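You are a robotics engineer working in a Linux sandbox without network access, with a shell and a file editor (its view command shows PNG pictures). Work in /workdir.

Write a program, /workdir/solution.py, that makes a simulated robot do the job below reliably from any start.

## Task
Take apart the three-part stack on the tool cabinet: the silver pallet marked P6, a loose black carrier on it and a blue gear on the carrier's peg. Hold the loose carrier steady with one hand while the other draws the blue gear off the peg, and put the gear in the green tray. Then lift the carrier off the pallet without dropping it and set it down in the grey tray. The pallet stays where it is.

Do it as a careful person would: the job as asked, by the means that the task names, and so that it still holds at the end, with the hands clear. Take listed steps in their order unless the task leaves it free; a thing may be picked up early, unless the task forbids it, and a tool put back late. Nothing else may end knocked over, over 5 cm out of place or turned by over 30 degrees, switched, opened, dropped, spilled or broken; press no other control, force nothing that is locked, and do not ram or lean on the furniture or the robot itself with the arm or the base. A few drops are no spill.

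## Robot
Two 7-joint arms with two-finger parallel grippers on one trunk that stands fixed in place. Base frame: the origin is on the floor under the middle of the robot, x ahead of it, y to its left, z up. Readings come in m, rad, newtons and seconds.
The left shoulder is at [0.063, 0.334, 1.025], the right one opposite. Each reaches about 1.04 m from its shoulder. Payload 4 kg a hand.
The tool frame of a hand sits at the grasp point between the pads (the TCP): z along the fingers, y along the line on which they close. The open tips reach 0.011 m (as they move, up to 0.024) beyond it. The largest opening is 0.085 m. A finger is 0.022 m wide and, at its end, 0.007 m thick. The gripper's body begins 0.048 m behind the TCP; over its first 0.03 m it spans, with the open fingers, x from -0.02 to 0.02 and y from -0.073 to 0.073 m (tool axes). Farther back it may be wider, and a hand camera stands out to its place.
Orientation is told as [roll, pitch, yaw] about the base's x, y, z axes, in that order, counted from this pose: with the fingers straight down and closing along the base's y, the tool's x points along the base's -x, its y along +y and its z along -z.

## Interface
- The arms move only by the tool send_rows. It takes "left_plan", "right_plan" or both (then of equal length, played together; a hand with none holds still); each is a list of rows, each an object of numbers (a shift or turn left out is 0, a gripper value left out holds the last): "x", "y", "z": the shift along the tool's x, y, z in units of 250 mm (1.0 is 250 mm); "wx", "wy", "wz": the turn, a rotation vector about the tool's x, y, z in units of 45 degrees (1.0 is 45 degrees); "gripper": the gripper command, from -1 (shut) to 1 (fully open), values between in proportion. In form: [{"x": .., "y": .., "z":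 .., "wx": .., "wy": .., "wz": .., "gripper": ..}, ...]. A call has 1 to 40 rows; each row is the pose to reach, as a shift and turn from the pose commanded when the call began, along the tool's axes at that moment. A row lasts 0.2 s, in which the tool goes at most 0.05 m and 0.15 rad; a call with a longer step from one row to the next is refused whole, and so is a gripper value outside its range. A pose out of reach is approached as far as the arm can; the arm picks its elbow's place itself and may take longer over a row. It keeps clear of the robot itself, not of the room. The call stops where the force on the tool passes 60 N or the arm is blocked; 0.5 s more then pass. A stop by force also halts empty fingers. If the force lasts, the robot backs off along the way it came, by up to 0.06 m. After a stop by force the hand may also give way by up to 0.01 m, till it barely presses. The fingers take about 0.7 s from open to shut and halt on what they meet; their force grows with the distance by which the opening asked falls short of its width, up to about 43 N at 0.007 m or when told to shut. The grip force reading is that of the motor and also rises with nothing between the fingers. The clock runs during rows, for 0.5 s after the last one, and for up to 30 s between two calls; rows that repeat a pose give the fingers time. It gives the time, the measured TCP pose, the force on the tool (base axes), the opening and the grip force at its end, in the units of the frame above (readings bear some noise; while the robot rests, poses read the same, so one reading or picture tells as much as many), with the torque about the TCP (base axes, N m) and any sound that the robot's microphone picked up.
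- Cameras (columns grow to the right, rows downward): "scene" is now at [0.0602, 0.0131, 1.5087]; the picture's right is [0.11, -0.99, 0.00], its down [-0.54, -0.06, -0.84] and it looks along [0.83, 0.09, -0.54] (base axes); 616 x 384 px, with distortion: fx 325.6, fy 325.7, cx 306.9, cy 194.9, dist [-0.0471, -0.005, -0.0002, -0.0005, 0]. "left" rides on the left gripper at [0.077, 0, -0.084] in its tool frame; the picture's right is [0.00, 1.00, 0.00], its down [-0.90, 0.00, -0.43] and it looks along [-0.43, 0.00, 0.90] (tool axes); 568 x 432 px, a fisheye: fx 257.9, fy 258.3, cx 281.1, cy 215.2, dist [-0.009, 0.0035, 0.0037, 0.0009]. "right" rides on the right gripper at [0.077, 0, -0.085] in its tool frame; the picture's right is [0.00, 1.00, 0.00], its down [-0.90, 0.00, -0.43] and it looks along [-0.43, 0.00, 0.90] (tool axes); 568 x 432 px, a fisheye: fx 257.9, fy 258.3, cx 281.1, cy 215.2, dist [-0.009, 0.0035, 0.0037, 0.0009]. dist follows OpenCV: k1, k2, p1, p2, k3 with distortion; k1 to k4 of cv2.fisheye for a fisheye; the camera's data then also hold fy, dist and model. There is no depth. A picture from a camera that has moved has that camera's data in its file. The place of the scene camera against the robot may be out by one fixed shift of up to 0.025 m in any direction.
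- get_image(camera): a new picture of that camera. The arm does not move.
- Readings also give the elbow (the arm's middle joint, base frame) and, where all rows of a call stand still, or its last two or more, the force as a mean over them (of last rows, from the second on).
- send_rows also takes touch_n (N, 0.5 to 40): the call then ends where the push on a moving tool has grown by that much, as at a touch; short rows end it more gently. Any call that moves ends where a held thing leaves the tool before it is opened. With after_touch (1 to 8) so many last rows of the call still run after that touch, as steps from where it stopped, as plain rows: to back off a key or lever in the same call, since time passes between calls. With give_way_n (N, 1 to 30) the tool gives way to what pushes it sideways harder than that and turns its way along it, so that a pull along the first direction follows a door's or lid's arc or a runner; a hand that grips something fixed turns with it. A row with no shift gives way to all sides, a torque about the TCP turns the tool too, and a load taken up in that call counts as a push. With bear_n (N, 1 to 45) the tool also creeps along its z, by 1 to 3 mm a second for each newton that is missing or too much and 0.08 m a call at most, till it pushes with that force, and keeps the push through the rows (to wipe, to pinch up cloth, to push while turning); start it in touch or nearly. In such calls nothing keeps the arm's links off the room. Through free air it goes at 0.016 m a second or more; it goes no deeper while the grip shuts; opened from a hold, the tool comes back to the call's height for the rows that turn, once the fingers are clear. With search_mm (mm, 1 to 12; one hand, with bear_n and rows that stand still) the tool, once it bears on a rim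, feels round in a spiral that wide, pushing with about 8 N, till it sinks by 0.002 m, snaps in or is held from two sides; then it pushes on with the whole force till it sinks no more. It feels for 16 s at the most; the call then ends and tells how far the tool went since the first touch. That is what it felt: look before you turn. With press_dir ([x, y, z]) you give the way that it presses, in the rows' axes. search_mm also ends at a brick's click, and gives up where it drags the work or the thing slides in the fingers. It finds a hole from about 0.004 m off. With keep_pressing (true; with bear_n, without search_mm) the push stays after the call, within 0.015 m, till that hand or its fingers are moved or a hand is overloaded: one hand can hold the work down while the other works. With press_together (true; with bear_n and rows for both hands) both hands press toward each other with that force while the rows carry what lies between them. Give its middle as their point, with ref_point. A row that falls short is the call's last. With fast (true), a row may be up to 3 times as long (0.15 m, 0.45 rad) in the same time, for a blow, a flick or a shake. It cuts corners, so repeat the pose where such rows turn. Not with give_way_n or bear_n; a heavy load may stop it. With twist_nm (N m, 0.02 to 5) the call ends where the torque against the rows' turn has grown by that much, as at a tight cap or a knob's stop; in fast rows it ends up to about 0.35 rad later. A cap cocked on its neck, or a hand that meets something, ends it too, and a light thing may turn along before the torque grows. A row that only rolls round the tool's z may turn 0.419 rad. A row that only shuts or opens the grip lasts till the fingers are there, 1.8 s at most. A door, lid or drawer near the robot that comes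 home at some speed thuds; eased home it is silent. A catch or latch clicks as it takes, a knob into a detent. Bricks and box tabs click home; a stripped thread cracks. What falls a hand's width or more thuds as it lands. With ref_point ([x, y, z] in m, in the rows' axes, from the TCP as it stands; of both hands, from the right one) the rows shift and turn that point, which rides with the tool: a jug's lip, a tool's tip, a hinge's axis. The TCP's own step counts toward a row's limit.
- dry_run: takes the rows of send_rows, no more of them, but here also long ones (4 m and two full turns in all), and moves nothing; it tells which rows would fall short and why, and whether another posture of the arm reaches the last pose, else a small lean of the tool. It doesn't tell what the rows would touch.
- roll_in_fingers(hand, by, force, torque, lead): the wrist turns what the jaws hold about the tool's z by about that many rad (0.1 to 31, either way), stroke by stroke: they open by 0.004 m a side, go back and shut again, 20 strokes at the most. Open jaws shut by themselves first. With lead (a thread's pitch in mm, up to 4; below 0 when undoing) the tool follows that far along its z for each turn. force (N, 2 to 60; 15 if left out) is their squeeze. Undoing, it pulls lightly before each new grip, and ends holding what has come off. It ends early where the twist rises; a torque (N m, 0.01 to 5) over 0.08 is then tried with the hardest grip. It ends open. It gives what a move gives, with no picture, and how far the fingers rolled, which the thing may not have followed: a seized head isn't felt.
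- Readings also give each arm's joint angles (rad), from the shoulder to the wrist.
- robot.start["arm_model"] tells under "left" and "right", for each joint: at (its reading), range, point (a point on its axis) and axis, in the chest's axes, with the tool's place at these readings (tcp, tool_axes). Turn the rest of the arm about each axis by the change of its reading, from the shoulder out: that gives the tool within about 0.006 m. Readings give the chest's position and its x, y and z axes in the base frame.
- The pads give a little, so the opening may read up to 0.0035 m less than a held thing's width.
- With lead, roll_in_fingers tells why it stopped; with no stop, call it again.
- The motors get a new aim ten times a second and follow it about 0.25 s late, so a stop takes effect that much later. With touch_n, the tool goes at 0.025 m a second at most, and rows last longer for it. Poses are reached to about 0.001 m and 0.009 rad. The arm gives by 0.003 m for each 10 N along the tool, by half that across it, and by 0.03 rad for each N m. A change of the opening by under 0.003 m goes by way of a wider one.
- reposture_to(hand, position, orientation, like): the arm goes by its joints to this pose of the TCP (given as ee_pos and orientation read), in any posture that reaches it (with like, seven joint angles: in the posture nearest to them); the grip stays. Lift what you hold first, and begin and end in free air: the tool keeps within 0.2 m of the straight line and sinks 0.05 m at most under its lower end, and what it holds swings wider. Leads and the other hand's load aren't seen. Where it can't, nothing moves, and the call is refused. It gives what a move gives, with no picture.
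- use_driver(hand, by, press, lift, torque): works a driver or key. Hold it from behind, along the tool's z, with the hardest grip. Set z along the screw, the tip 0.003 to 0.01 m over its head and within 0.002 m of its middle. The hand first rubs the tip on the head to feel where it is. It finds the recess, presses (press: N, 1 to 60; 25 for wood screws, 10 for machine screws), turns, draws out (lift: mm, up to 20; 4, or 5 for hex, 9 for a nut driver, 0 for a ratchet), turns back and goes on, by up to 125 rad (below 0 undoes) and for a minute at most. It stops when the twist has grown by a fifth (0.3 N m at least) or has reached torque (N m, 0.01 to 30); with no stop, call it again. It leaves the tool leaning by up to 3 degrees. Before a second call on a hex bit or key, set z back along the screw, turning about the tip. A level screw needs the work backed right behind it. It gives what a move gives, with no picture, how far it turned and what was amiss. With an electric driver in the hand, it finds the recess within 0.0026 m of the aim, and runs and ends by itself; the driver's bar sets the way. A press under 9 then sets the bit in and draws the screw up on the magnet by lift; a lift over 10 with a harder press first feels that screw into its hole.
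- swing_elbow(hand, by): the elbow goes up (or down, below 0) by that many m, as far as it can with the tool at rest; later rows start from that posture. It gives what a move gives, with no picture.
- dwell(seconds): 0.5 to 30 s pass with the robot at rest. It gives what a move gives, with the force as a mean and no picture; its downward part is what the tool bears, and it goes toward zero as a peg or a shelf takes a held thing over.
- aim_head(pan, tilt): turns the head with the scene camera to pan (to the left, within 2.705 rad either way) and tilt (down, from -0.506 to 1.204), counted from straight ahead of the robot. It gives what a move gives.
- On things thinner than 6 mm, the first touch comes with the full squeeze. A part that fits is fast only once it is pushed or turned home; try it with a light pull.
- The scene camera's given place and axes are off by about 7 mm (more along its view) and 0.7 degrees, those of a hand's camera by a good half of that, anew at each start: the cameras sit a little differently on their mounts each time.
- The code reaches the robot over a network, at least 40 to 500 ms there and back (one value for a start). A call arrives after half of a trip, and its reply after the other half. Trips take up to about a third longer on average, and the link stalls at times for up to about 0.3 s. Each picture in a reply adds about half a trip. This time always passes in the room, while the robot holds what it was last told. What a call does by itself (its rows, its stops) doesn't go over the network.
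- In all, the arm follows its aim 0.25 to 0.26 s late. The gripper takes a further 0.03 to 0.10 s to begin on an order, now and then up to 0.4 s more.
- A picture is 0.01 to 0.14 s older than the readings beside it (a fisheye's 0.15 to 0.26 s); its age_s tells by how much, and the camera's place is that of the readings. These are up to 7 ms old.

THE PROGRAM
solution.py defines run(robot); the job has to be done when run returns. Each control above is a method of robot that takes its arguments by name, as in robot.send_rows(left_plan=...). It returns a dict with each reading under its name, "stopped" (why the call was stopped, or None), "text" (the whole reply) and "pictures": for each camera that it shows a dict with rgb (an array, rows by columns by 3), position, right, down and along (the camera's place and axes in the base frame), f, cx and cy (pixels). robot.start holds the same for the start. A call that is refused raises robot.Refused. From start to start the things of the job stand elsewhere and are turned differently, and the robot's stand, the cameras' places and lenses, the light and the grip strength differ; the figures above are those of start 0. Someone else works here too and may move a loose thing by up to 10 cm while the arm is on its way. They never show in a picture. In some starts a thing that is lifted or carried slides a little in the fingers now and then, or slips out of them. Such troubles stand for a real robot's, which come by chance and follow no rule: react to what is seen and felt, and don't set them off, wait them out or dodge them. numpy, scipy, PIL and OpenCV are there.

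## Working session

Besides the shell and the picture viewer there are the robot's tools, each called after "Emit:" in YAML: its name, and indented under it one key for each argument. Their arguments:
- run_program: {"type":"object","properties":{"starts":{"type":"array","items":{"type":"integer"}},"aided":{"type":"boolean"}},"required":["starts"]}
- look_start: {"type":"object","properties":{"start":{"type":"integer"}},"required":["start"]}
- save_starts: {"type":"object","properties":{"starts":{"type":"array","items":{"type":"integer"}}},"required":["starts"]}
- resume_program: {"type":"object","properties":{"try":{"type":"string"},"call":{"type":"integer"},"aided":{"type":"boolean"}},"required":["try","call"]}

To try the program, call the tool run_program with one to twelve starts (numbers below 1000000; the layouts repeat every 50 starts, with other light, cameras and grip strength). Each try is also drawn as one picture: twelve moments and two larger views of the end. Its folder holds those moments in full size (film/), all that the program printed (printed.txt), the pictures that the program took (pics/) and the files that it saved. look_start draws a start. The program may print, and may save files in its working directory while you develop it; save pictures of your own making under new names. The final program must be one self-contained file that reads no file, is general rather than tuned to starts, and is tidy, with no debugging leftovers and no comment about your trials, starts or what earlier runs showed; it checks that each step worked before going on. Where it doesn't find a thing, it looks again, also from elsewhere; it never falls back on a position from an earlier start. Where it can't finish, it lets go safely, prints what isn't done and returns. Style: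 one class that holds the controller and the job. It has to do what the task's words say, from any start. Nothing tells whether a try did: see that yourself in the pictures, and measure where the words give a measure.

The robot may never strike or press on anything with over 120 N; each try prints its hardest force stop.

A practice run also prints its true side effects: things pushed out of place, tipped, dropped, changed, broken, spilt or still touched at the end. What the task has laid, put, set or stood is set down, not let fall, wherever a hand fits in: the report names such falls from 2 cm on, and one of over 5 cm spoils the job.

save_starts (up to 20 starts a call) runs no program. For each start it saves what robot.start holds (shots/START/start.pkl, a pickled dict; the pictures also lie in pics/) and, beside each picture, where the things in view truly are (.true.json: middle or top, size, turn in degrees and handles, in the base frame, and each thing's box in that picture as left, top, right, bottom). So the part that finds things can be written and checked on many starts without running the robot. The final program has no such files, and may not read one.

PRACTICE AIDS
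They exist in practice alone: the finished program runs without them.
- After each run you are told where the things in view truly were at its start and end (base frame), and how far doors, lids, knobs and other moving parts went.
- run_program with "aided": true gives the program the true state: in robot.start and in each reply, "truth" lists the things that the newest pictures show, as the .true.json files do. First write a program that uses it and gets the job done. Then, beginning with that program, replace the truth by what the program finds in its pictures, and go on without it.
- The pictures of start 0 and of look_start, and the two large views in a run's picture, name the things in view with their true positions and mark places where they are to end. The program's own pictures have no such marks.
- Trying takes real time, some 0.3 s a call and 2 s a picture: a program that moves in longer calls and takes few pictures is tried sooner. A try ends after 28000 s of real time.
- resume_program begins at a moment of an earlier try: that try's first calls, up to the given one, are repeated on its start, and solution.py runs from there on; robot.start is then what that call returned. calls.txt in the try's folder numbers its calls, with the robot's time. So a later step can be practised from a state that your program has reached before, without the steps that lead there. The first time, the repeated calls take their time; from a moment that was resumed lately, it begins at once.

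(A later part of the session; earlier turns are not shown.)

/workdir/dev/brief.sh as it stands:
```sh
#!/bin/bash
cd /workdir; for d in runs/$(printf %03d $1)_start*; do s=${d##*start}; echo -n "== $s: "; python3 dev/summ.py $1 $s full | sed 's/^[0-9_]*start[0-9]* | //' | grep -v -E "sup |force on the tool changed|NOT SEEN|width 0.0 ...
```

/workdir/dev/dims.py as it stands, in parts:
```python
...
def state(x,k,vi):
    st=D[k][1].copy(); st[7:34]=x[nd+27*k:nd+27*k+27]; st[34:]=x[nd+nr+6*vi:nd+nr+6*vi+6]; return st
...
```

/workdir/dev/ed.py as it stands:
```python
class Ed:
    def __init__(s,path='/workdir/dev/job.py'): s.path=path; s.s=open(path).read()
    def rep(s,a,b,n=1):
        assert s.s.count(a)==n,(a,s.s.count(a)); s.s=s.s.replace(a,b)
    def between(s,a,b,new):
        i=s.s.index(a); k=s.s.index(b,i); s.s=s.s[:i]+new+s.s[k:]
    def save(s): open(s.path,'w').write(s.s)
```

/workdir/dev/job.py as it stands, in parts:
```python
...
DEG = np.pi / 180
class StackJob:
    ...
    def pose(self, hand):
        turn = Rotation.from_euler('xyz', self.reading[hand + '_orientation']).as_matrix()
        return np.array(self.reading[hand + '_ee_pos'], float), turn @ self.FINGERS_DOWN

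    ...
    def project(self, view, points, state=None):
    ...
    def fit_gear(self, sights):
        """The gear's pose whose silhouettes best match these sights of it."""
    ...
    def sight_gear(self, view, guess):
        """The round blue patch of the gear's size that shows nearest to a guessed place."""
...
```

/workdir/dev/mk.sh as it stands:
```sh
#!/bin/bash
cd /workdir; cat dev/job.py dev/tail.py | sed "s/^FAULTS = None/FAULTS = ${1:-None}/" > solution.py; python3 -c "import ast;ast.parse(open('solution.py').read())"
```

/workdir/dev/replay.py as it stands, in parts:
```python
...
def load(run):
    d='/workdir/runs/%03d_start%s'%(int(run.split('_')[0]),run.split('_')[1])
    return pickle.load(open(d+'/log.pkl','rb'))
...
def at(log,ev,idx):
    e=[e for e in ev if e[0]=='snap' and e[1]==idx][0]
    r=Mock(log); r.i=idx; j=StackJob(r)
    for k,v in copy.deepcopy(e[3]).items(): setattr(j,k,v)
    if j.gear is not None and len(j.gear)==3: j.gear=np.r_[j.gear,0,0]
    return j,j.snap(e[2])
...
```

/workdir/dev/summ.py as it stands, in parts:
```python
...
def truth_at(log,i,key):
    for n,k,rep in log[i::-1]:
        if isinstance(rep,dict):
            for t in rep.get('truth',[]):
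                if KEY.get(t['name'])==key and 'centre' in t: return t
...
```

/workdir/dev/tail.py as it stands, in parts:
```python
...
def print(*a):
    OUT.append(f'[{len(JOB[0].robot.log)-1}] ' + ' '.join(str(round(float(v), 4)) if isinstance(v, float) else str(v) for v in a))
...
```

```bash
cd /workdir && python - <<'E'
import sys; sys.path.insert(0,'dev')
from ed import Ed
e=Ed()
e.rep("""            gaps = [(self.project(sight.view, placed) @ ways).max(0) - (sight.contour @ ways).max(0) for sight in sights]
""","""            gaps = [(self.project(seen.view, placed) @ ways).max(0) - (seen.contour @ ways).max(0) for seen in sights]
""")
e.rep("""        level = np.clip(guess[2], self.state[0] + self.GEAR_HEIGHT / 2, self.state[0] + self.TRAY_RIM + self.GEAR_RADIUS)
""","""        level = self.state[0] + np.clip(guess[2] - self.state[0], self.GEAR_HEIGHT / 2, self.TRAY_RIM)
""")
e.save()
E
cat > dev/gearchk.py <<'E'
import sys,os; os.environ['OMP_NUM_THREADS']=os.environ['OPENBLAS_NUM_THREADS']='1'; sys.path.insert(0,'/workdir/dev')
from replay import *
from summ import truth_at
from multiprocessing import Pool
def one(run):
    log,ev=load(run); S=[e for e in ev if e[0]=='snap']; out=[]; sights=[]; guess=None
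    for n,e in enumerate(S):
        K=e[3]
        if K['gear'] is None or any(K['load'].values()) or not K['hand_for'] or e[2] not in (K['hand_for']['gear'],'scene') or not K['carrier_seated']: sights=[]; guess=None; continue
        j,v=at(log,ev,e[1])
        if n+1<len(S): j.state=S[n+1][3]['state'].copy()
        s=j.sight_gear(v,j.gear if guess is None else guess); t=truth_at(log,e[1],'gear')
        if t is None: continue
        if e[2]=='scene':
            out.append(f"{e[1]}s:"+('-' if not s else str(np.round((s.pose[:3]-t['centre'])*1e3).astype(int).tolist()))); sights=[]; guess=s.pose if s else None; continue
        if not s: out.append(f'{e[1]}:-'); continue
        sights.append(s); guess=s.pose
        if len(sights)==2:
            p=j.fit_gear(sights); out.append(f"{e[1]}:{np.round((p[:3]-t['centre'])*1e3).astype(int).tolist()} t{np.linalg.norm(p[3:])/DEG:.0f}/{t['tilt']}"); sights=[]; guess=None
    return run+' '+' '.join(out[:8])
if __name__=='__main__':
    runs=[f'{int(d[14:17])}_{d.split("start")[1]}' for pat in sys.argv[1:] for d in sorted(glob.glob(f'/workdir/runs/{pat}_start*'))]
    with Pool(2) as P: print('\n'.join(P.map(one,runs,1)))
E
python dev/gearchk.py 013 014 017 019 020 2>&1 | cut -c1-220
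```

```text
13_50 51s:[37, 2, -27] 53s:[37, 2, -27] 59:[2, 0, -2] t63/62
13_51 51:[2, 0, -2] t11/0
13_52 49s:[34, 1, -22] 52s:[38, -1, -22] 55s:[38, 3, -22] 58s:[35, 1, -22] 65s:[35, 0, -22] 68:- 74:- 79:-
13_54 19s:[0, 0, 1] 22s:[-4, -1, 1] 24s:[-4, -1, 1] 30:[1, -1, -4] t7/0 45s:[1, 0, 1] 48s:[-1, -1, 1] 50s:[-1, -1, 1] 56:[1, -1, -4] t5/0
13_55 51s:[44, 2, -29] 53s:[44, 2, -29] 59:[1, -1, -2] t25/23 75s:[-8, -4, 16] 81:[6, -1, -8] t15/0 87:- 90:[8, 2, -7] t25/0 96s:[-10, -3, 16]
13_56 51s:[-14, -4, 15] 53s:[-15, -5, 15] 59:[4, -1, -2] t28/0
13_57 51s:[31, 2, -22] 53s:[31, 2, -22] 59:[1, 1, -2] t64/61 65s:[54, 5, -38] 67s:[54, 5, -38] 73:[1, 1, -1] t64/61
13_59 51:[2, -1, -4] t12/0
14_50 51s:[41, 3, -27] 53s:[41, 3, -27] 59:[2, -1, -2] t66/66 68s:[4, 2, -2] 70s:[5, 1, -2] 76:[1, -1, -2] t66/66 85s:[5, 0, -2] 87s:[3, 1, -2]
14_52 49s:[39, 1, -22] 51s:[39, 1, -22] 57:[2, 0, -3] t2/0 105:[4, -1, -1] t42/0
14_54 51s:[-6, -1, 3] 53s:[-7, -1, 3] 62:[0, -2, -3] t87/90 69s:[3, 1, -3] 71s:[3, 1, -3] 77:[0, -2, -4] t88/90 83s:[5, 0, -4] 85s:[4, 1, -4]
14_57 51s:[-3, -1, 3] 53s:[-3, -1, 3] 59:[-1, 2, 4] t83/90 76s:[6, 1, 0] 82:[2, 0, -4] t25/90
14_60 51s:[-22, -7, 19] 53s:[-22, -7, 19] 59:[-1, 2, 8] t45/180 65s:[-13, -3, 12] 67s:[-13, -3, 12] 73:[1, 1, 6] t45/180 79s:[-11, -3, 11] 81s:[-11, -2, 11]
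14_61 51:[4, 0, 0] t42/0
14_62 51s:[47, 7, -31] 53s:[47, 7, -31] 59:[2, -1, -4] t27/26 68s:[7, 1, -4] 70s:[7, 1, -4] 76:[0, -1, -2] t26/26 85s:[4, 1, -2] 87s:[4, 1, -2]
14_63 59s:[-10, -5, 15] 65:[5, -1, -2] t35/0
17_20453 75:[4, -3, -3] t42/0 93s:[47, -21, -3]
17_67 78:[4, -1, -3] t39/0 98s:[10, 3, -3]
17_68 72:[4, -1, -2] t40/0 90s:[13, 4, -2]
17_69 78:[5, 0, -2] t37/0 96s:[6, 1, -2]
17_73100 76:[5, -1, -4] t38/0 94s:[14, 4, -4]
19_104 54:[4, -2, -2] t40/0
19_121 53:[6, -1, -4] t37/0
19_58 53:[4, 0, -4] t39/0
19_71 53:[6, -1, -3] t41/0
20_152 50s:[-6, -2, 15] 59:- 71s:[-8, 0, 15] 78:- 90s:[-6, 1, 15] 97:- 109s:[-7, 1, 15] 116:-
20_155 49s:- 52:- 55:- 58:- 61:- 64:- 67:- 73s:-
20_159 51s:[42, 6, -30] 57:[1, 0, -4] t30/23 79:[3, -1, -3] t39/0
20_163 54:[-2, 2, 6] t46/0
20_170 50s:- 56:[0, -1, -4] t94/90 78:[3, -1, -6] t85/90
20_174 49s:[35, -2, -23] 55:[1, -1, -1] t5/0 105:[4, -2, -2] t43/0
20_176 48s:[36, 0, -23] 54:[1, 0, -1] t48/0 107:[5, 0, -4] t38/0
20_179 50s:[28, 0, -20] 56:[1, 0, 0] t13/8 79:[4, -2, -1] t39/0
```

```bash
cd /workdir && awk 'length>120{print FILENAME": "FNR": "length}' dev/job.py; bash dev/mk.sh "{'gear':(-0.6,1.0),'seed':5}"; grep -n "^FAULTS" solution.py
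```

```text
965:FAULTS = {'gear':(-0.6,1.0),'seed':5}
```

Emit:
run_program:
  starts: [152,155,201,207,212,216]
  aided: true

```text
start 152: the program ran to its end; ended at 184 s after 94 calls; force stops 0; side effects: gear blue was dropped, not set down; picture: runs/021_start152/film.png
truly, at the start (base frame, m): gear carrier middle [0.817, 0.0, 1.01], turned 0.0 degrees; 12-tooth trial gear middle [0.817, 0.0, 1.02], turned 0.0 degrees; regrind tray top [0.912, -0.203, 0.964], turned 111.0 degrees
truly, at the end (base frame, m): gear carrier middle [0.904, -0.212, 0.976], turned -11.0 degrees; 12-tooth trial gear middle [0.896, 0.19, 0.982], turned 38.0 degrees; good tray top [0.863, 0.204, 0.964], turned 92.0 degrees; regrind tray top [0.912, -0.203, 0.964], turned 111.0 degrees; passed-parts tray middle [0.863, 0.204, 0.995], turned 92.0 degrees
truly, parts that move: top tool cabinet drawer slides from 0 (shut) to 375 (open) mm: 0 at the start, 0 to 0 on the way, 0 at the end; second tool cabinet drawer slides from 0 (shut) to 375 (open) mm: 0 at the start, 0 to 0 on the way, 0 at the end; third tool cabinet drawer slides from 0 (shut) to 375 (open) mm: 0 at the start, 0 to 0 on the way, 0 at the end

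start 155: the program ran to its end; ended at 275 s after 142 calls; force stops 0; side effects: none; picture: runs/021_start155/film.png
truly, at the start (base frame, m): gear carrier middle [0.8, 0.025, 1.01], turned 0.0 degrees; 12-tooth trial gear middle [0.8, 0.025, 1.02], turned 0.0 degrees; passed-parts tray middle [0.708, 0.218, 0.995], turned -99.0 degrees
truly, at the end (base frame, m): gear carrier middle [0.799, -0.179, 0.976], turned -65.0 degrees; 12-tooth trial gear middle [0.722, 0.214, 0.982], turned 37.0 degrees; good tray top [0.708, 0.218, 0.964], turned -99.0 degrees; regrind tray top [0.785, -0.18, 0.964], turned 11.0 degrees; passed-parts tray middle [0.708, 0.218, 0.995], turned -99.0 degrees; regrind tray middle [0.785, -0.18, 0.995], turned 11.0 degrees
truly, parts that move: top tool cabinet drawer slides from 0 (shut) to 375 (open) mm: 0 at the start, 0 to 0 on the way, 0 at the end; second tool cabinet drawer slides from 0 (shut) to 375 (open) mm: 0 at the start, 0 to 0 on the way, 0 at the end; third tool cabinet drawer slides from 0 (shut) to 375 (open) mm: 0 at the start, 0 to 0 on the way, 0 at the end

start 201: the program ran to its end; ended at 216 s after 115 calls; force stops 0; side effects: none; picture: runs/021_start201/film.png
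truly, at the start (base frame, m): gear carrier middle [0.8, -0.017, 1.01], turned 0.0 degrees; 12-tooth trial gear middle [0.8, -0.017, 1.02], turned 0.0 degrees; good tray top [0.762, 0.19, 0.964], turned -129.0 degrees; regrind tray top [0.763, -0.209, 0.964], turned -118.0 degrees
truly, at the end (base frame, m): gear carrier middle [0.77, -0.197, 0.976], turned -17.0 degrees; 12-tooth trial gear middle [0.77, 0.192, 0.982], turned 47.0 degrees; good tray top [0.762, 0.19, 0.964], turned -129.0 degrees; regrind tray top [0.763, -0.209, 0.964], turned -118.0 degrees; regrind tray middle [0.763, -0.209, 0.995], turned -118.0 degrees; passed-parts tray middle [0.762, 0.19, 0.995], turned -129.0 degrees
truly, parts that move: top tool cabinet drawer slides from 0 (shut) to 375 (open) mm: 0 at the start, 0 to 0 on the way, 0 at the end; second tool cabinet drawer slides from 0 (shut) to 375 (open) mm: 0 at the start, 0 to 0 on the way, 0 at the end; third tool cabinet drawer slides from 0 (shut) to 375 (open) mm: 0 at the start, 0 to 0 on the way, 0 at the end

start 207: the program ran to its end; ended at 256 s after 128 calls; force stops 0; side effects: gear blue tipped; picture: runs/021_start207/film.png
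truly, at the start (base frame, m): gear carrier middle [0.727, 0.0, 1.01], turned 0.0 degrees; 12-tooth trial gear middle [0.727, 0.0, 1.02], turned 0.0 degrees; passed-parts tray middle [0.712, 0.22, 0.995], turned 83.0 degrees; conveyor pallet middle [0.727, 0.0, 0.989], turned 0.0 degrees
truly, at the end (base frame, m): gear carrier middle [0.845, -0.228, 0.976], turned -43.0 degrees; 12-tooth trial gear middle [0.709, 0.235, 0.998], turned 84.0 degrees; good tray top [0.712, 0.223, 0.964], turned 83.0 degrees; regrind tray top [0.87, -0.227, 0.964], turned -94.0 degrees; passed-parts tray middle [0.712, 0.223, 0.995], turned 83.0 degrees; regrind tray middle [0.87, -0.227, 0.995], turned -94.0 degrees
truly, parts that move: top tool cabinet drawer slides from 0 (shut) to 375 (open) mm: 0 at the start, 0 to 0 on the way, 0 at the end; second tool cabinet drawer slides from 0 (shut) to 375 (open) mm: 0 at the start, 0 to 0 on the way, 0 at the end; third tool cabinet drawer slides from 0 (shut) to 375 (open) mm: 0 at the start, 0 to 0 on the way, 0 at the end

start 212: the program ran to its end; ended at 180 s after 92 calls; force stops 0; side effects: none; picture: runs/021_start212/film.png
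truly, at the start (base frame, m): gear carrier middle [0.781, 0.05, 1.01], turned 0.0 degrees; 12-tooth trial gear middle [0.781, 0.05, 1.02], turned 0.0 degrees; passed-parts tray middle [0.793, 0.253, 0.995], turned -175.0 degrees
truly, at the end (base frame, m): gear carrier middle [0.866, -0.16, 0.976], turned -36.0 degrees; 12-tooth trial gear middle [0.806, 0.24, 0.982], turned -5.0 degrees; good tray top [0.793, 0.253, 0.964], turned -175.0 degrees; regrind tray top [0.864, -0.157, 0.964], turned -168.0 degrees; passed-parts tray middle [0.793, 0.253, 0.995], turned -175.0 degrees
truly, parts that move: top tool cabinet drawer slides from 0 (shut) to 375 (open) mm: 0 at the start, 0 to 0 on the way, 0 at the end; second tool cabinet drawer slides from 0 (shut) to 375 (open) mm: 0 at the start, 0 to 0 on the way, 0 at the end; third tool cabinet drawer slides from 0 (shut) to 375 (open) mm: 0 at the start, 0 to 0 on the way, 0 at the end

start 216: the program ran to its end; ended at 190 s after 97 calls; force stops 0; side effects: none; picture: runs/021_start216/film.png
truly, at the start (base frame, m): gear carrier middle [0.744, 0.0, 1.01], turned 0.0 degrees; 12-tooth trial gear middle [0.744, 0.0, 1.02], turned 0.0 degrees; passed-parts tray middle [0.727, 0.213, 0.995], turned 85.0 degrees; conveyor pallet middle [0.744, 0.0, 0.989], turned 0.0 degrees
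truly, at the end (base frame, m): gear carrier middle [0.817, -0.24, 0.976], turned -68.0 degrees; 12-tooth trial gear middle [0.73, 0.212, 0.982], turned 39.0 degrees; good tray top [0.727, 0.213, 0.964], turned 85.0 degrees; regrind tray top [0.825, -0.213, 0.964], turned 160.0 degrees; passed-parts tray middle [0.727, 0.213, 0.995], turned 85.0 degrees; regrind tray middle [0.825, -0.213, 0.995], turned 160.0 degrees
truly, parts that move: top tool cabinet drawer slides from 0 (shut) to 375 (open) mm: 0 at the start, 0 to 0 on the way, 0 at the end; second tool cabinet drawer slides from 0 (shut) to 375 (open) mm: 0 at the start, 0 to 0 on the way, 0 at the end; third tool cabinet drawer slides from 0 (shut) to 375 (open) mm: 0 at the start, 0 to 0 on the way, 0 at the end
```

```bash
cd /workdir && bash dev/brief.sh 21 22
```

```text
== 152: [36] INJECT slip gear 0.89 [0.873, 0.184, 1.088];[40] gear slipped out of the fingers.;[56] gear err [4, -1, -3] z 0.982 tilt 0;[65] carrier err [1, 0, 0] z 1.01 tilt 0;[77] drop 13/32 merit 11.7 gap 0;[91] carrier err [-1, 0, 5] z 0.976 tilt 0;[94] DONE;
== 155: [34] INJECT slip gear -0.22 [0.799, 0.025, 1.058];[38] gear slipped out of the fingers.;[54] gear at None None;[104] gear err [5, -1, -4] z 0.982 tilt 0;[113] carrier err [-1, 0, -1] z 1.01 tilt 0;[139] carrier err [-1, 0, 1] z 0.976 tilt 0;[142] DONE;
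== 201: [36] INJECT slip gear 0.14 [0.795, 0.02, 1.088];[40] gear slipped out of the fingers.;[56] gear err [1, -1, -4] z 1.027 tilt 23;[56] pick gear -59/38 merit 7.7;[63] width 0.0712;[78] gear err [6, -3, -5] z 0.982 tilt 0;[87] carrier err [-1, 0, 0] z 1.01 tilt 0;[98] drop 6/30 merit 12.7 gap 0;[112] carrier err [-2, 0, 2] z 0.976 tilt 0;[115] DONE;
== 207: [36] INJECT slip gear 0.21 [0.724, 0.065, 1.087];[40] gear slipped out of the fingers.;[56] gear err [1, -3, 0] z 0.994 tilt 90;[56] left hand has no way to grasp the gear.;[68] gear err [0, 0, 0] z 0.994 tilt 90;[68] pick gear -89/22 merit 1.1;[75] width 0.06;[91] gear err [2, 1, -3] z 0.998 tilt 90;[100] carrier err [0, -1, -1] z 1.01 tilt 0;[111] drop -4/22 merit 12.5 gap 0;[125] carrier err [-1, -1, 4] z 0.976 tilt 0;[128] DONE;
== 212: [54] gear err [3, 0, -1] z 0.982 tilt 0;[63] carrier err [0, 0, 0] z 1.01 tilt 0;[89] carrier err [-1, -1, 3] z 0.976 tilt 0;[92] DONE;
== 216: [54] gear err [6, 0, -4] z 0.982 tilt 0;[63] carrier err [0, -1, 0] z 1.01 tilt 0;[80] drop -31/22 merit 11.6 gap 0;[94] carrier err [0, -1, 2] z 0.976 tilt 0;[97] DONE;
```

```bash
cd /workdir && cp dev/job.py solution.py && md5sum solution.py && grep -n -i -E "truth|pickle|open\(|start [0-9]|trial|debug" solution.py; tail -5 solution.py
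```

```text
9fb267ef18fb9d24c156b0e3483d94eb  solution.py
421:        def misses(trial):
424:                pixels = self.project(view, self.edge_points(view, name, outlines[name], trial)[0], trial)
426:            return np.concatenate(gaps) + trial[self.SLOT[view.camera]][6]
            print('Done: the gear lies in the green tray and the carrier in the grey one.')


def run(robot):
    StackJob(robot).work()
```

Emit:
run_program:
  starts: [30,31,32,33,34,35,36,37,38,39]

```text
start 30: the program ran to its end; ended at 180 s after 90 calls; force stops 0; side effects: none; picture: runs/022_start30/film.png
truly, at the start (base frame, m): gear carrier middle [0.815, 0.05, 1.01], turned 0.0 degrees; 12-tooth trial gear middle [0.815, 0.05, 1.02], turned 0.0 degrees; good tray top [0.808, 0.251, 0.964], turned -24.0 degrees
truly, at the end (base frame, m): gear carrier middle [0.976, -0.177, 0.976], turned -65.0 degrees; 12-tooth trial gear middle [0.824, 0.261, 0.982], turned 83.0 degrees; good tray top [0.808, 0.251, 0.964], turned -24.0 degrees; passed-parts tray middle [0.808, 0.251, 0.995], turned -24.0 degrees
truly, parts that move: top tool cabinet drawer slides from 0 (shut) to 375 (open) mm: 0 at the start, 0 to 0 on the way, 0 at the end; second tool cabinet drawer slides from 0 (shut) to 375 (open) mm: 0 at the start, 0 to 0 on the way, 0 at the end; third tool cabinet drawer slides from 0 (shut) to 375 (open) mm: 0 at the start, 0 to 0 on the way, 0 at the end
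Done: the gear lies in the green tray and the carrier in the grey one.

start 31: the program ran to its end; ended at 212 s after 91 calls; force stops 0; side effects: none; picture: runs/022_start31/film.png
truly, at the start (base frame, m): gear carrier middle [0.729, 0.05, 1.01], turned 0.0 degrees; 12-tooth trial gear middle [0.729, 0.05, 1.02], turned 0.0 degrees; regrind tray top [0.699, -0.18, 0.964], turned 90.0 degrees; regrind tray middle [0.699, -0.18, 0.995], turned 90.0 degrees
truly, at the end (base frame, m): gear carrier middle [0.699, -0.174, 0.976], turned -16.0 degrees; 12-tooth trial gear middle [0.763, 0.249, 0.982], turned 42.0 degrees; good tray top [0.76, 0.25, 0.964], turned 88.0 degrees; regrind tray top [0.699, -0.18, 0.964], turned 90.0 degrees; regrind tray middle [0.699, -0.18, 0.995], turned 90.0 degrees; passed-parts tray middle [0.76, 0.25, 0.995], turned 88.0 degrees
truly, parts that move: top tool cabinet drawer slides from 0 (shut) to 375 (open) mm: 0 at the start, 0 to 0 on the way, 0 at the end; second tool cabinet drawer slides from 0 (shut) to 375 (open) mm: 0 at the start, 0 to 0 on the way, 0 at the end; third tool cabinet drawer slides from 0 (shut) to 375 (open) mm: 0 at the start, 0 to 0 on the way, 0 at the end
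Done: the gear lies in the green tray and the carrier in the grey one.

start 32: the program ran to its end; ended at 185 s after 92 calls; force stops 0; side effects: none; picture: runs/022_start32/film.png
truly, at the start (base frame, m): gear carrier middle [0.73, 0.05, 1.01], turned 0.0 degrees; 12-tooth trial gear middle [0.73, 0.05, 1.02], turned 0.0 degrees; regrind tray top [0.737, -0.165, 0.964], turned -69.0 degrees; regrind tray middle [0.737, -0.165, 0.995], turned -69.0 degrees
truly, at the end (base frame, m): gear carrier middle [0.738, -0.166, 0.976], turned -12.0 degrees; 12-tooth trial gear middle [0.745, 0.233, 0.982], turned 41.0 degrees; good tray top [0.741, 0.235, 0.964], turned -92.0 degrees; regrind tray top [0.737, -0.165, 0.964], turned -69.0 degrees; passed-parts tray middle [0.741, 0.235, 0.995], turned -92.0 degrees; regrind tray middle [0.737, -0.165, 0.995], turned -69.0 degrees
truly, parts that move: top tool cabinet drawer slides from 0 (shut) to 375 (open) mm: 0 at the start, 0 to 0 on the way, 0 at the end; second tool cabinet drawer slides from 0 (shut) to 375 (open) mm: 0 at the start, 0 to 0 on the way, 0 at the end; third tool cabinet drawer slides from 0 (shut) to 375 (open) mm: 0 at the start, 0 to 0 on the way, 0 at the end
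Done: the gear lies in the green tray and the carrier in the grey one.

start 33: the program ran to its end; ended at 177 s after 91 calls; force stops 0; side effects: none; picture: runs/022_start33/film.png
truly, at the start (base frame, m): gear carrier middle [0.794, 0.0, 1.01], turned 0.0 degrees; 12-tooth trial gear middle [0.794, 0.0, 1.02], turned 0.0 degrees
truly, at the end (base frame, m): gear carrier middle [0.865, -0.195, 0.976], turned -15.0 degrees; 12-tooth trial gear middle [0.81, 0.208, 0.982], turned 36.0 degrees; good tray top [0.795, 0.213, 0.964], turned -79.0 degrees; regrind tray top [0.859, -0.209, 0.964], turned -113.0 degrees; passed-parts tray middle [0.795, 0.213, 0.995], turned -79.0 degrees; regrind tray middle [0.859, -0.209, 0.995], turned -113.0 degrees
truly, parts that move: top tool cabinet drawer slides from 0 (shut) to 375 (open) mm: 0 at the start, 0 to 0 on the way, 0 at the end; second tool cabinet drawer slides from 0 (shut) to 375 (open) mm: 0 at the start, 0 to 0 on the way, 0 at the end; third tool cabinet drawer slides from 0 (shut) to 375 (open) mm: 0 at the start, 0 to 0 on the way, 0 at the end
Done: the gear lies in the green tray and the carrier in the grey one.

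start 34: the program ran to its end; ended at 196 s after 91 calls; force stops 0; side effects: none; picture: runs/022_start34/film.png
truly, at the start (base frame, m): gear carrier middle [0.69, 0.0, 1.01], turned 0.0 degrees; 12-tooth trial gear middle [0.69, 0.0, 1.02], turned 0.0 degrees; good tray top [0.68, 0.195, 0.964], turned -12.0 degrees; regrind tray top [0.75, -0.224, 0.964], turned -99.0 degrees; passed-parts tray middle [0.68, 0.195, 0.995], turned -12.0 degrees; conveyor pallet middle [0.69, 0.0, 0.989], turned 0.0 degrees
truly, at the end (base frame, m): gear carrier middle [0.752, -0.219, 0.976], turned -15.0 degrees; 12-tooth trial gear middle [0.687, 0.179, 0.982], turned -20.0 degrees; good tray top [0.68, 0.195, 0.964], turned -12.0 degrees; regrind tray top [0.75, -0.224, 0.964], turned -100.0 degrees; passed-parts tray middle [0.68, 0.195, 0.995], turned -12.0 degrees; regrind tray middle [0.75, -0.224, 0.995], turned -100.0 degrees
truly, parts that move: top tool cabinet drawer slides from 0 (shut) to 375 (open) mm: 0 at the start, 0 to 0 on the way, 0 at the end; second tool cabinet drawer slides from 0 (shut) to 375 (open) mm: 0 at the start, 0 to 0 on the way, 0 at the end; third tool cabinet drawer slides from 0 (shut) to 375 (open) mm: 0 at the start, 0 to 0 on the way, 0 at the end
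Done: the gear lies in the green tray and the carrier in the grey one.

start 35: the program ran to its end; ended at 178 s after 93 calls; force stops 0; side effects: none; picture: runs/022_start35/film.png
truly, at the start (base frame, m): gear carrier middle [0.814, 0.05, 1.01], turned 0.0 degrees; 12-tooth trial gear middle [0.814, 0.05, 1.02], turned 0.0 degrees; regrind tray top [0.809, -0.123, 0.964], turned -82.0 degrees
truly, at the end (base frame, m): gear carrier middle [0.808, -0.102, 0.976], turned 14.0 degrees; 12-tooth trial gear middle [0.742, 0.27, 0.982], turned 43.0 degrees; good tray top [0.728, 0.272, 0.964], turned 98.0 degrees; regrind tray top [0.809, -0.123, 0.964], turned -82.0 degrees; passed-parts tray middle [0.728, 0.272, 0.995], turned 98.0 degrees; regrind tray middle [0.809, -0.123, 0.995], turned -82.0 degrees
truly, parts that move: top tool cabinet drawer slides from 0 (shut) to 375 (open) mm: 0 at the start, 0 to 0 on the way, 0 at the end; second tool cabinet drawer slides from 0 (shut) to 375 (open) mm: 0 at the start, 0 to 0 on the way, 0 at the end; third tool cabinet drawer slides from 0 (shut) to 375 (open) mm: 0 at the start, 0 to 0 on the way, 0 at the end
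Done: the gear lies in the green tray and the carrier in the grey one.

start 36: the program ran to its end; ended at 230 s after 109 calls; force stops 0; side effects: none; picture: runs/022_start36/film.png
truly, at the start (base frame, m): gear carrier middle [0.771, 0.05, 1.01], turned 0.0 degrees; 12-tooth trial gear middle [0.771, 0.05, 1.02], turned 0.0 degrees; good tray top [0.766, 0.251, 0.964], turned -165.0 degrees
truly, at the end (base frame, m): gear carrier middle [0.875, -0.138, 0.976], turned -15.0 degrees; 12-tooth trial gear middle [0.78, 0.241, 0.982], turned 6.0 degrees; good tray top [0.766, 0.251, 0.964], turned -165.0 degrees; regrind tray top [0.875, -0.147, 0.964], turned 89.0 degrees; passed-parts tray middle [0.766, 0.251, 0.995], turned -165.0 degrees
truly, parts that move: top tool cabinet drawer slides from 0 (shut) to 375 (open) mm: 0 at the start, 0 to 0 on the way, 0 at the end; second tool cabinet drawer slides from 0 (shut) to 375 (open) mm: 0 at the start, 0 to 0 on the way, 0 at the end; third tool cabinet drawer slides from 0 (shut) to 375 (open) mm: 0 at the start, 0 to 0 on the way, 0 at the end
Trying again: the stack is not where it was seen.
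Done: the gear lies in the green tray and the carrier in the grey one.

start 37: the program ran to its end; ended at 186 s after 92 calls; force stops 0; side effects: none; picture: runs/022_start37/film.png
truly, at the start (base frame, m): gear carrier middle [0.775, 0.05, 1.01], turned 0.0 degrees; 12-tooth trial gear middle [0.775, 0.05, 1.02], turned 0.0 degrees; regrind tray top [0.863, -0.155, 0.964], turned 46.0 degrees
truly, at the end (base frame, m): gear carrier middle [0.869, -0.152, 0.976], turned -12.0 degrees; 12-tooth trial gear middle [0.762, 0.258, 0.982], turned 58.0 degrees; good tray top [0.748, 0.255, 0.964], turned -51.0 degrees; regrind tray top [0.863, -0.155, 0.964], turned 46.0 degrees; passed-parts tray middle [0.748, 0.255, 0.995], turned -51.0 degrees
truly, parts that move: top tool cabinet drawer slides from 0 (shut) to 375 (open) mm: 0 at the start, 0 to 0 on the way, 0 at the end; second tool cabinet drawer slides from 0 (shut) to 375 (open) mm: 0 at the start, 0 to 0 on the way, 0 at the end; third tool cabinet drawer slides from 0 (shut) to 375 (open) mm: 0 at the start, 0 to 0 on the way, 0 at the end
Done: the gear lies in the green tray and the carrier in the grey one.

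start 38: the program ran to its end; ended at 186 s after 91 calls; force stops 0; side effects: none; picture: runs/022_start38/film.png
truly, at the start (base frame, m): gear carrier middle [0.75, 0.024, 1.01], turned 0.0 degrees; 12-tooth trial gear middle [0.75, 0.024, 1.02], turned 0.0 degrees; good tray top [0.742, 0.219, 0.964], turned -179.0 degrees
truly, at the end (base frame, m): gear carrier middle [0.768, -0.188, 0.976], turned 1.0 degrees; 12-tooth trial gear middle [0.752, 0.205, 0.982], turned -9.0 degrees; good tray top [0.742, 0.219, 0.964], turned -179.0 degrees; regrind tray top [0.766, -0.185, 0.964], turned -55.0 degrees; passed-parts tray middle [0.742, 0.219, 0.995], turned -179.0 degrees; regrind tray middle [0.766, -0.185, 0.995], turned -55.0 degrees
truly, parts that move: top tool cabinet drawer slides from 0 (shut) to 375 (open) mm: 0 at the start, 0 to 0 on the way, 0 at the end; second tool cabinet drawer slides from 0 (shut) to 375 (open) mm: 0 at the start, 0 to 0 on the way, 0 at the end; third tool cabinet drawer slides from 0 (shut) to 375 (open) mm: 0 at the start, 0 to 0 on the way, 0 at the end
Done: the gear lies in the green tray and the carrier in the grey one.

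start 39: the program ran to its end; ended at 195 s after 92 calls; force stops 0; side effects: none; picture: runs/022_start39/film.png
truly, at the start (base frame, m): gear carrier middle [0.769, -0.05, 1.01], turned 0.0 degrees; 12-tooth trial gear middle [0.769, -0.05, 1.02], turned 0.0 degrees; good tray top [0.789, 0.172, 0.964], turned 176.0 degrees
truly, at the end (base frame, m): gear carrier middle [0.882, -0.258, 0.976], turned -37.0 degrees; 12-tooth trial gear middle [0.799, 0.158, 0.982], turned -15.0 degrees; good tray top [0.789, 0.172, 0.964], turned 176.0 degrees; passed-parts tray middle [0.789, 0.172, 0.995], turned 176.0 degrees; regrind tray middle [0.882, -0.258, 0.995], turned 12.0 degrees
truly, parts that move: top tool cabinet drawer slides from 0 (shut) to 375 (open) mm: 0 at the start, 0 to 0 on the way, 0 at the end; second tool cabinet drawer slides from 0 (shut) to 375 (open) mm: 0 at the start, 0 to 0 on the way, 0 at the end; third tool cabinet drawer slides from 0 (shut) to 375 (open) mm: 0 at the start, 0 to 0 on the way, 0 at the end
Done: the gear lies in the green tray and the carrier in the grey one.
```

View /workdir/runs/022_start30/film.png

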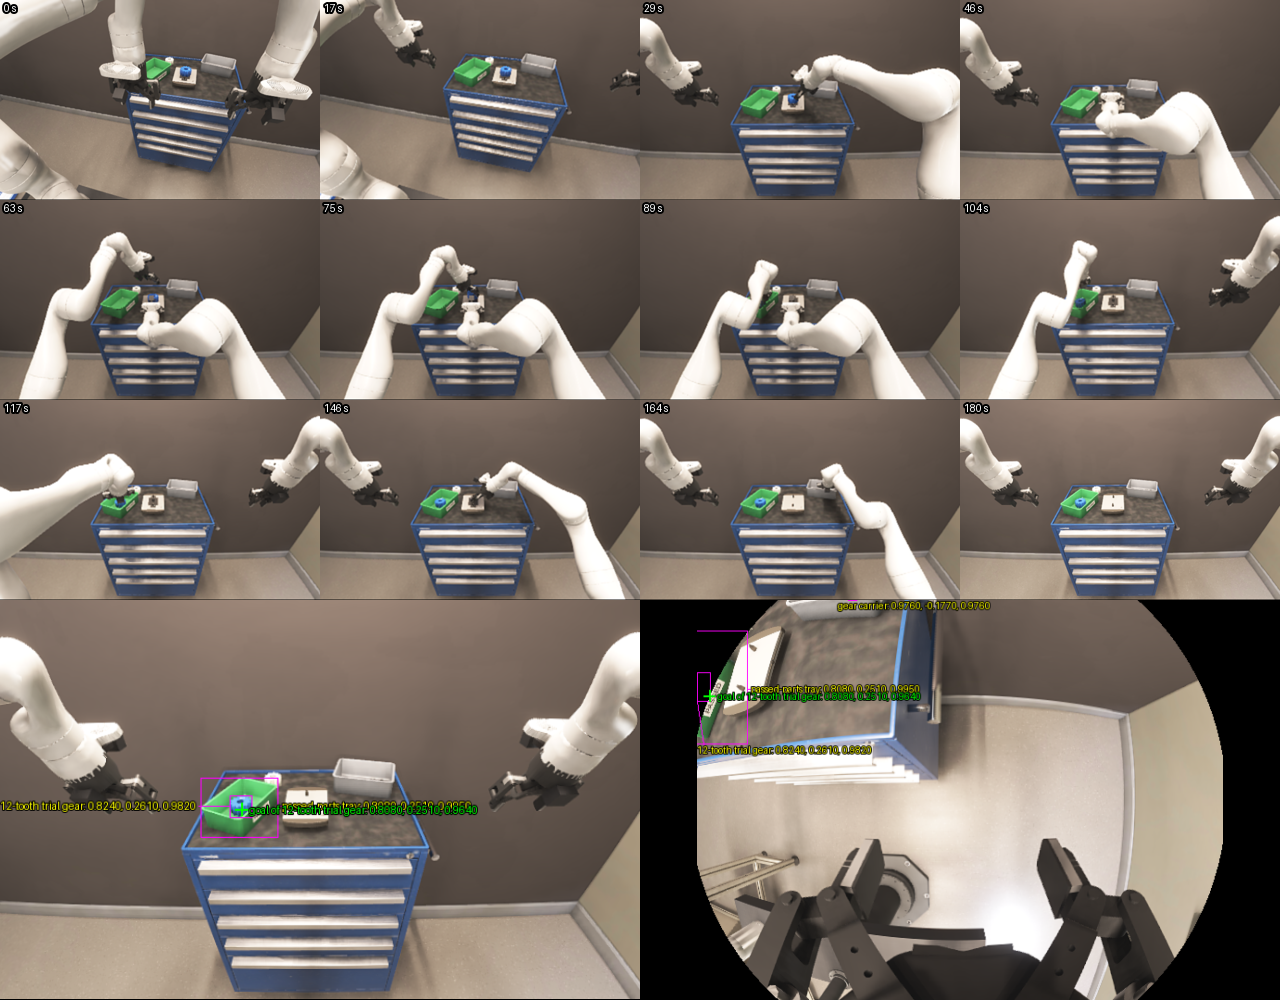

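View /workdir/runs/022_start36/film.png

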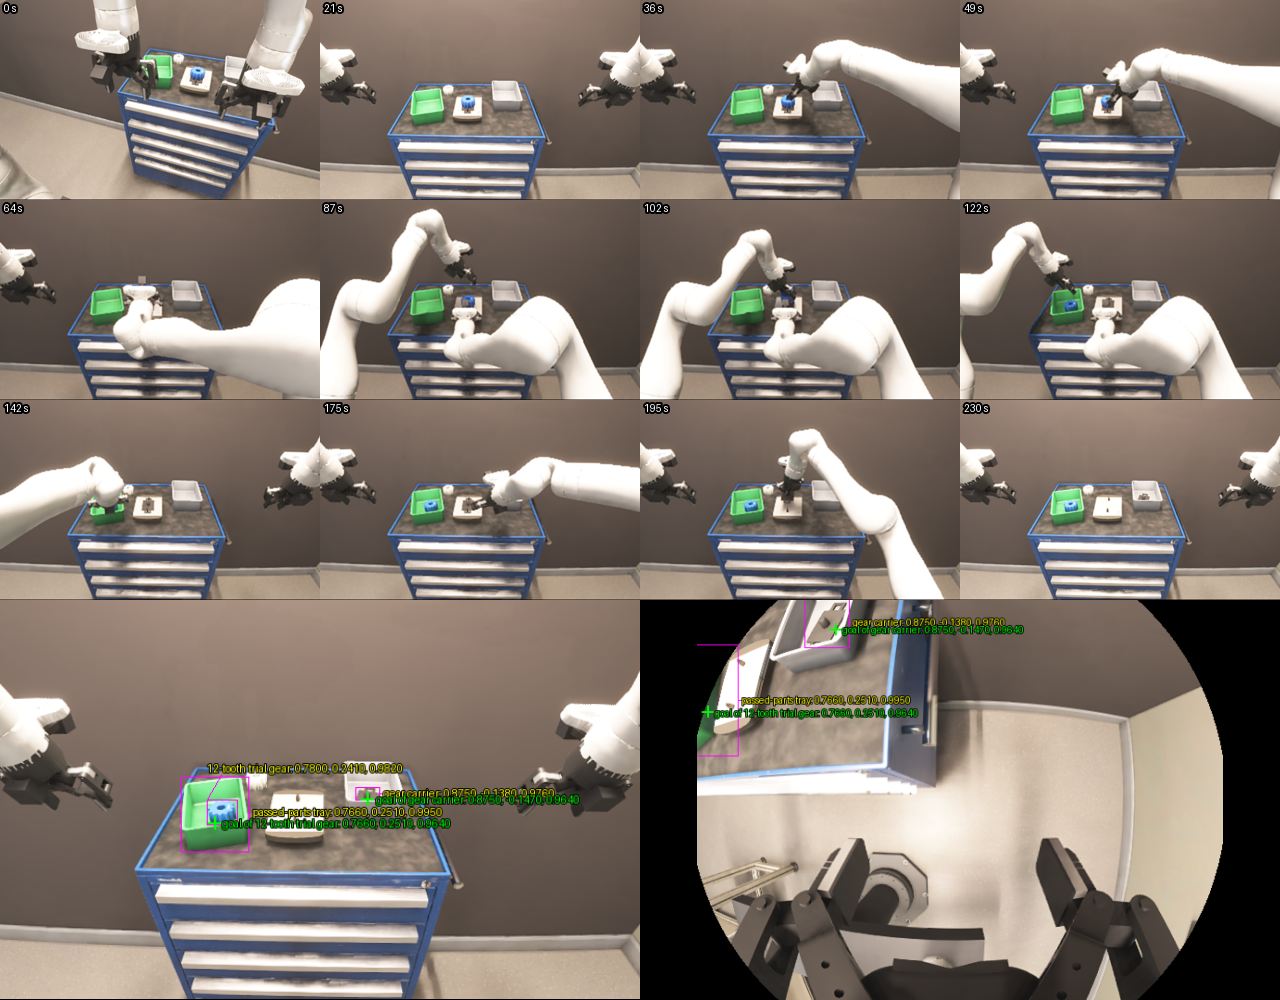

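```bash
cd /workdir && ls runs/022_start30 runs/022_start30/pics runs/022_start36/pics; head -c 1500 runs/022_start36/calls.txt
```

```text
runs/022_start30:
calls.txt
film
film.png
pics
printed.txt
solution.py

runs/022_start30/pics:
000_left.json
000_left.png
000_right.json
000_right.png
000_scene.json
000_scene.png
009_scene.json
009_scene.png
013_right.json
013_right.png
017_right.json
017_right.png
022_right.json
022_right.png
026_right.json
026_right.png
036_left.json
036_left.png
039_left.json
039_left.png
050_left.json
050_left.png
066_left.json
066_left.png
069_left.json
069_left.png
077_right.json
077_right.png
080_right.json
080_right.png
084_right.json
084_right.png
087_right.json
087_right.png
097_right.json
097_right.png
105_right.json
105_right.png
109_right.json
109_right.png

runs/022_start36/pics:
000_left.json
000_left.png
000_right.json
000_right.png
000_scene.json
000_scene.png
009_scene.json
009_scene.png
013_right.json
013_right.png
021_scene.json
021_scene.png
025_right.json
025_right.png
029_right.json
029_right.png
034_right.json
034_right.png
038_right.json
038_right.png
048_left.json
048_left.png
051_left.json
051_left.png
062_left.json
062_left.png
077_left.json
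077_left.png
081_left.json
081_left.png
084_left.json
084_left.png
091_right.json
091_right.png
095_right.json
095_right.png
098_right.json
098_right.png
102_right.json
102_right.png
105_right.json
105_right.png
109_right.json
109_right.png
118_right.json
118_right.png
127_right.json
127_right.png
131_right.json
131_right.png
1 8.0 s reposture_to
2 9.2 s dwell
3 16.7 s reposture_to
4 18.0 s dwell
5 19.4 s aim_head
6 20.6 s dwell
7 20.9 s get_image
8 30.0 s send_rows
9 31.2 s dwell
10 31.5 s get_image
11 36.0 s send_rows
12 38.8 s reposture_to
13 40.0 s dwell
14 41.2 s aim_head
15 42.5 s dwell
16 42.7 s get_image
17 47.6 s send_rows
18 48.8 s dwell
19 49.0 s get_image
20 56.4 s send_rows
21 57.6 s dwell
22 57.9 s get_image
23 63.9 s reposture_to
24 65.1 s dwell
25 66.3 s dwell
26 66.6 s get_image
27 69.0 s send_rows
28 70.2 s dwell
29 70.4 s get_image
30 74.8 s send_rows
31 77.9 s send_rows
32 79.1 s dwell
33 80.3 s send_rows
34 81.8 s send_rows
35 87.2 s send_rows
36 88.5 s dwell
37 88.7 s get_image
38 90.7 s send_rows
39 91.9 s dwell
40 92.1 s get_image
41 93.8 s send_rows
42 96.5 s send_rows
43 98.5 s send_rows
44 101.4 s send_rows
45 103.1 s send_rows
46 106.1 s send_rows
47 107.3 s dwell
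48 107.5 s get_image
49 108.9 s send_rows
50 115.1 s send_rows
51 116.3 s dwell
52 117.9 s send_rows
53 120.6 s send_rows
54 122.2 s send_rows
55 125.7 s send_rows
56 132.3 s reposture_to
57 133.5 s dwell
58 135.9 s send_rows
59 137.1 s dwell
60 137.3 s get_image
61 141.6 s send_rows
62 142.8 s dwell
63 143.0 s get_image
64 145.4 s send_rows
65 146.7 s dwell
66 146.9 s get_image
67 149.1 s send_rows
68 152.9 s reposture_to
69 154.1 s dwell
70 158.7 s send_rows
71 159.9 s dwell
72 160.1 s get_image
73 165.1 s send_rows
74 166.3 s dwell
75 166.5 s get_image
76 169.1 s send_rows
77 170.3 s dwell
78 170.6 s get_im
```

```bash
cd /workdir && cat > dev/last.py <<'E'
import sys,glob,cv2,numpy as np
ims=[]
for d in sorted(glob.glob(f'runs/{sys.argv[1]}_start*')):
    p=sorted(glob.glob(d+'/pics/*_right.png'))[-1]
    im=cv2.imread(p)[0:300,110:460].copy(); cv2.putText(im,d.split('start')[1],(5,25),0,0.8,(0,255,255),2); ims.append(im)
for p in sys.argv[2:]:
    im=cv2.resize(cv2.imread(p),(350,266)); im=np.pad(im,((0,34),(0,0),(0,0))); cv2.putText(im,p[5:].replace('/pics',''),(5,290),0,0.6,(0,255,255),1); ims.append(im)
while len(ims)%4: ims.append(np.zeros_like(ims[0]))
cv2.imwrite('/tmp/m.png',np.vstack([np.hstack(ims[i:i+4]) for i in range(0,len(ims),4)]))
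E
python dev/last.py 022 runs/022_start36/pics/013_right.png runs/022_start36/pics/025_right.png
```

```text
(no output)
```

View /tmp/m.png

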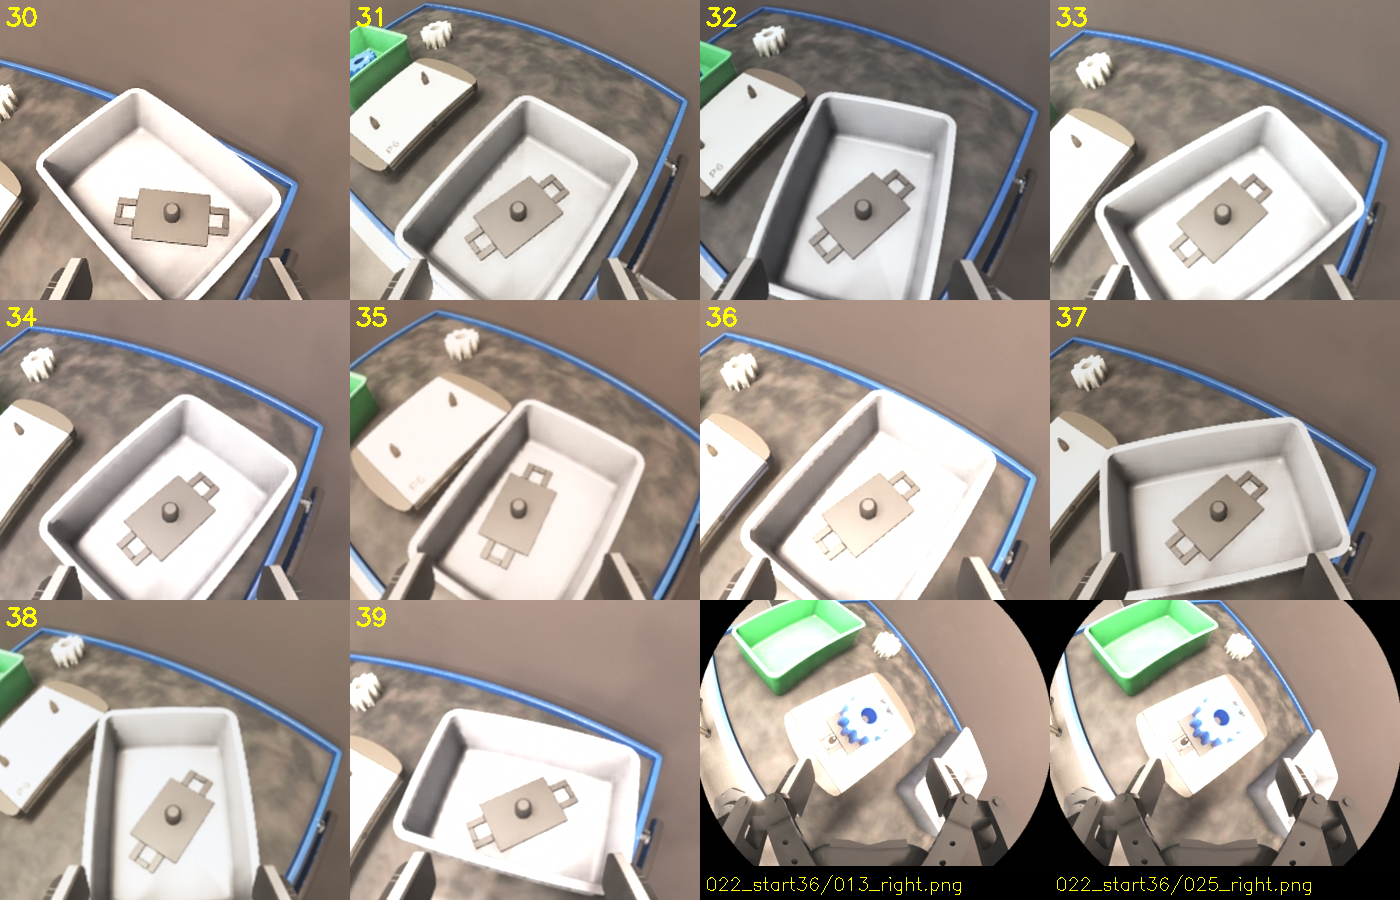

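```bash
cd /workdir && cp solution.py dev/final_022.py && bash dev/mk.sh && ls shots | wc -l && ls shots | tr '\n' ' '
```

```text
30
0 1 10 11 12 13 14 15 16 17 18 19 2 20 21 22 23 24 25 26 27 28 29 3 4 5 6 7 8 9 
```

Emit:
run_program:
  starts: [36]
  aided: true

```text
start 36: the program ran to its end; ended at 215 s after 102 calls; force stops 0; side effects: none; picture: runs/023_start36/film.png
truly, at the start (base frame, m): gear carrier middle [0.771, 0.05, 1.01], turned 0.0 degrees; 12-tooth trial gear middle [0.771, 0.05, 1.02], turned 0.0 degrees; good tray top [0.766, 0.251, 0.964], turned -165.0 degrees
truly, at the end (base frame, m): gear carrier middle [0.876, -0.136, 0.976], turned -16.0 degrees; 12-tooth trial gear middle [0.779, 0.241, 0.982], turned 6.0 degrees; good tray top [0.766, 0.251, 0.964], turned -165.0 degrees; regrind tray top [0.875, -0.147, 0.964], turned 89.0 degrees; passed-parts tray middle [0.766, 0.251, 0.995], turned -165.0 degrees
truly, parts that move: top tool cabinet drawer slides from 0 (shut) to 375 (open) mm: 0 at the start, 0 to 0 on the way, 0 at the end; second tool cabinet drawer slides from 0 (shut) to 375 (open) mm: 0 at the start, 0 to 0 on the way, 0 at the end; third tool cabinet drawer slides from 0 (shut) to 375 (open) mm: 0 at the start, 0 to 0 on the way, 0 at the end
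```

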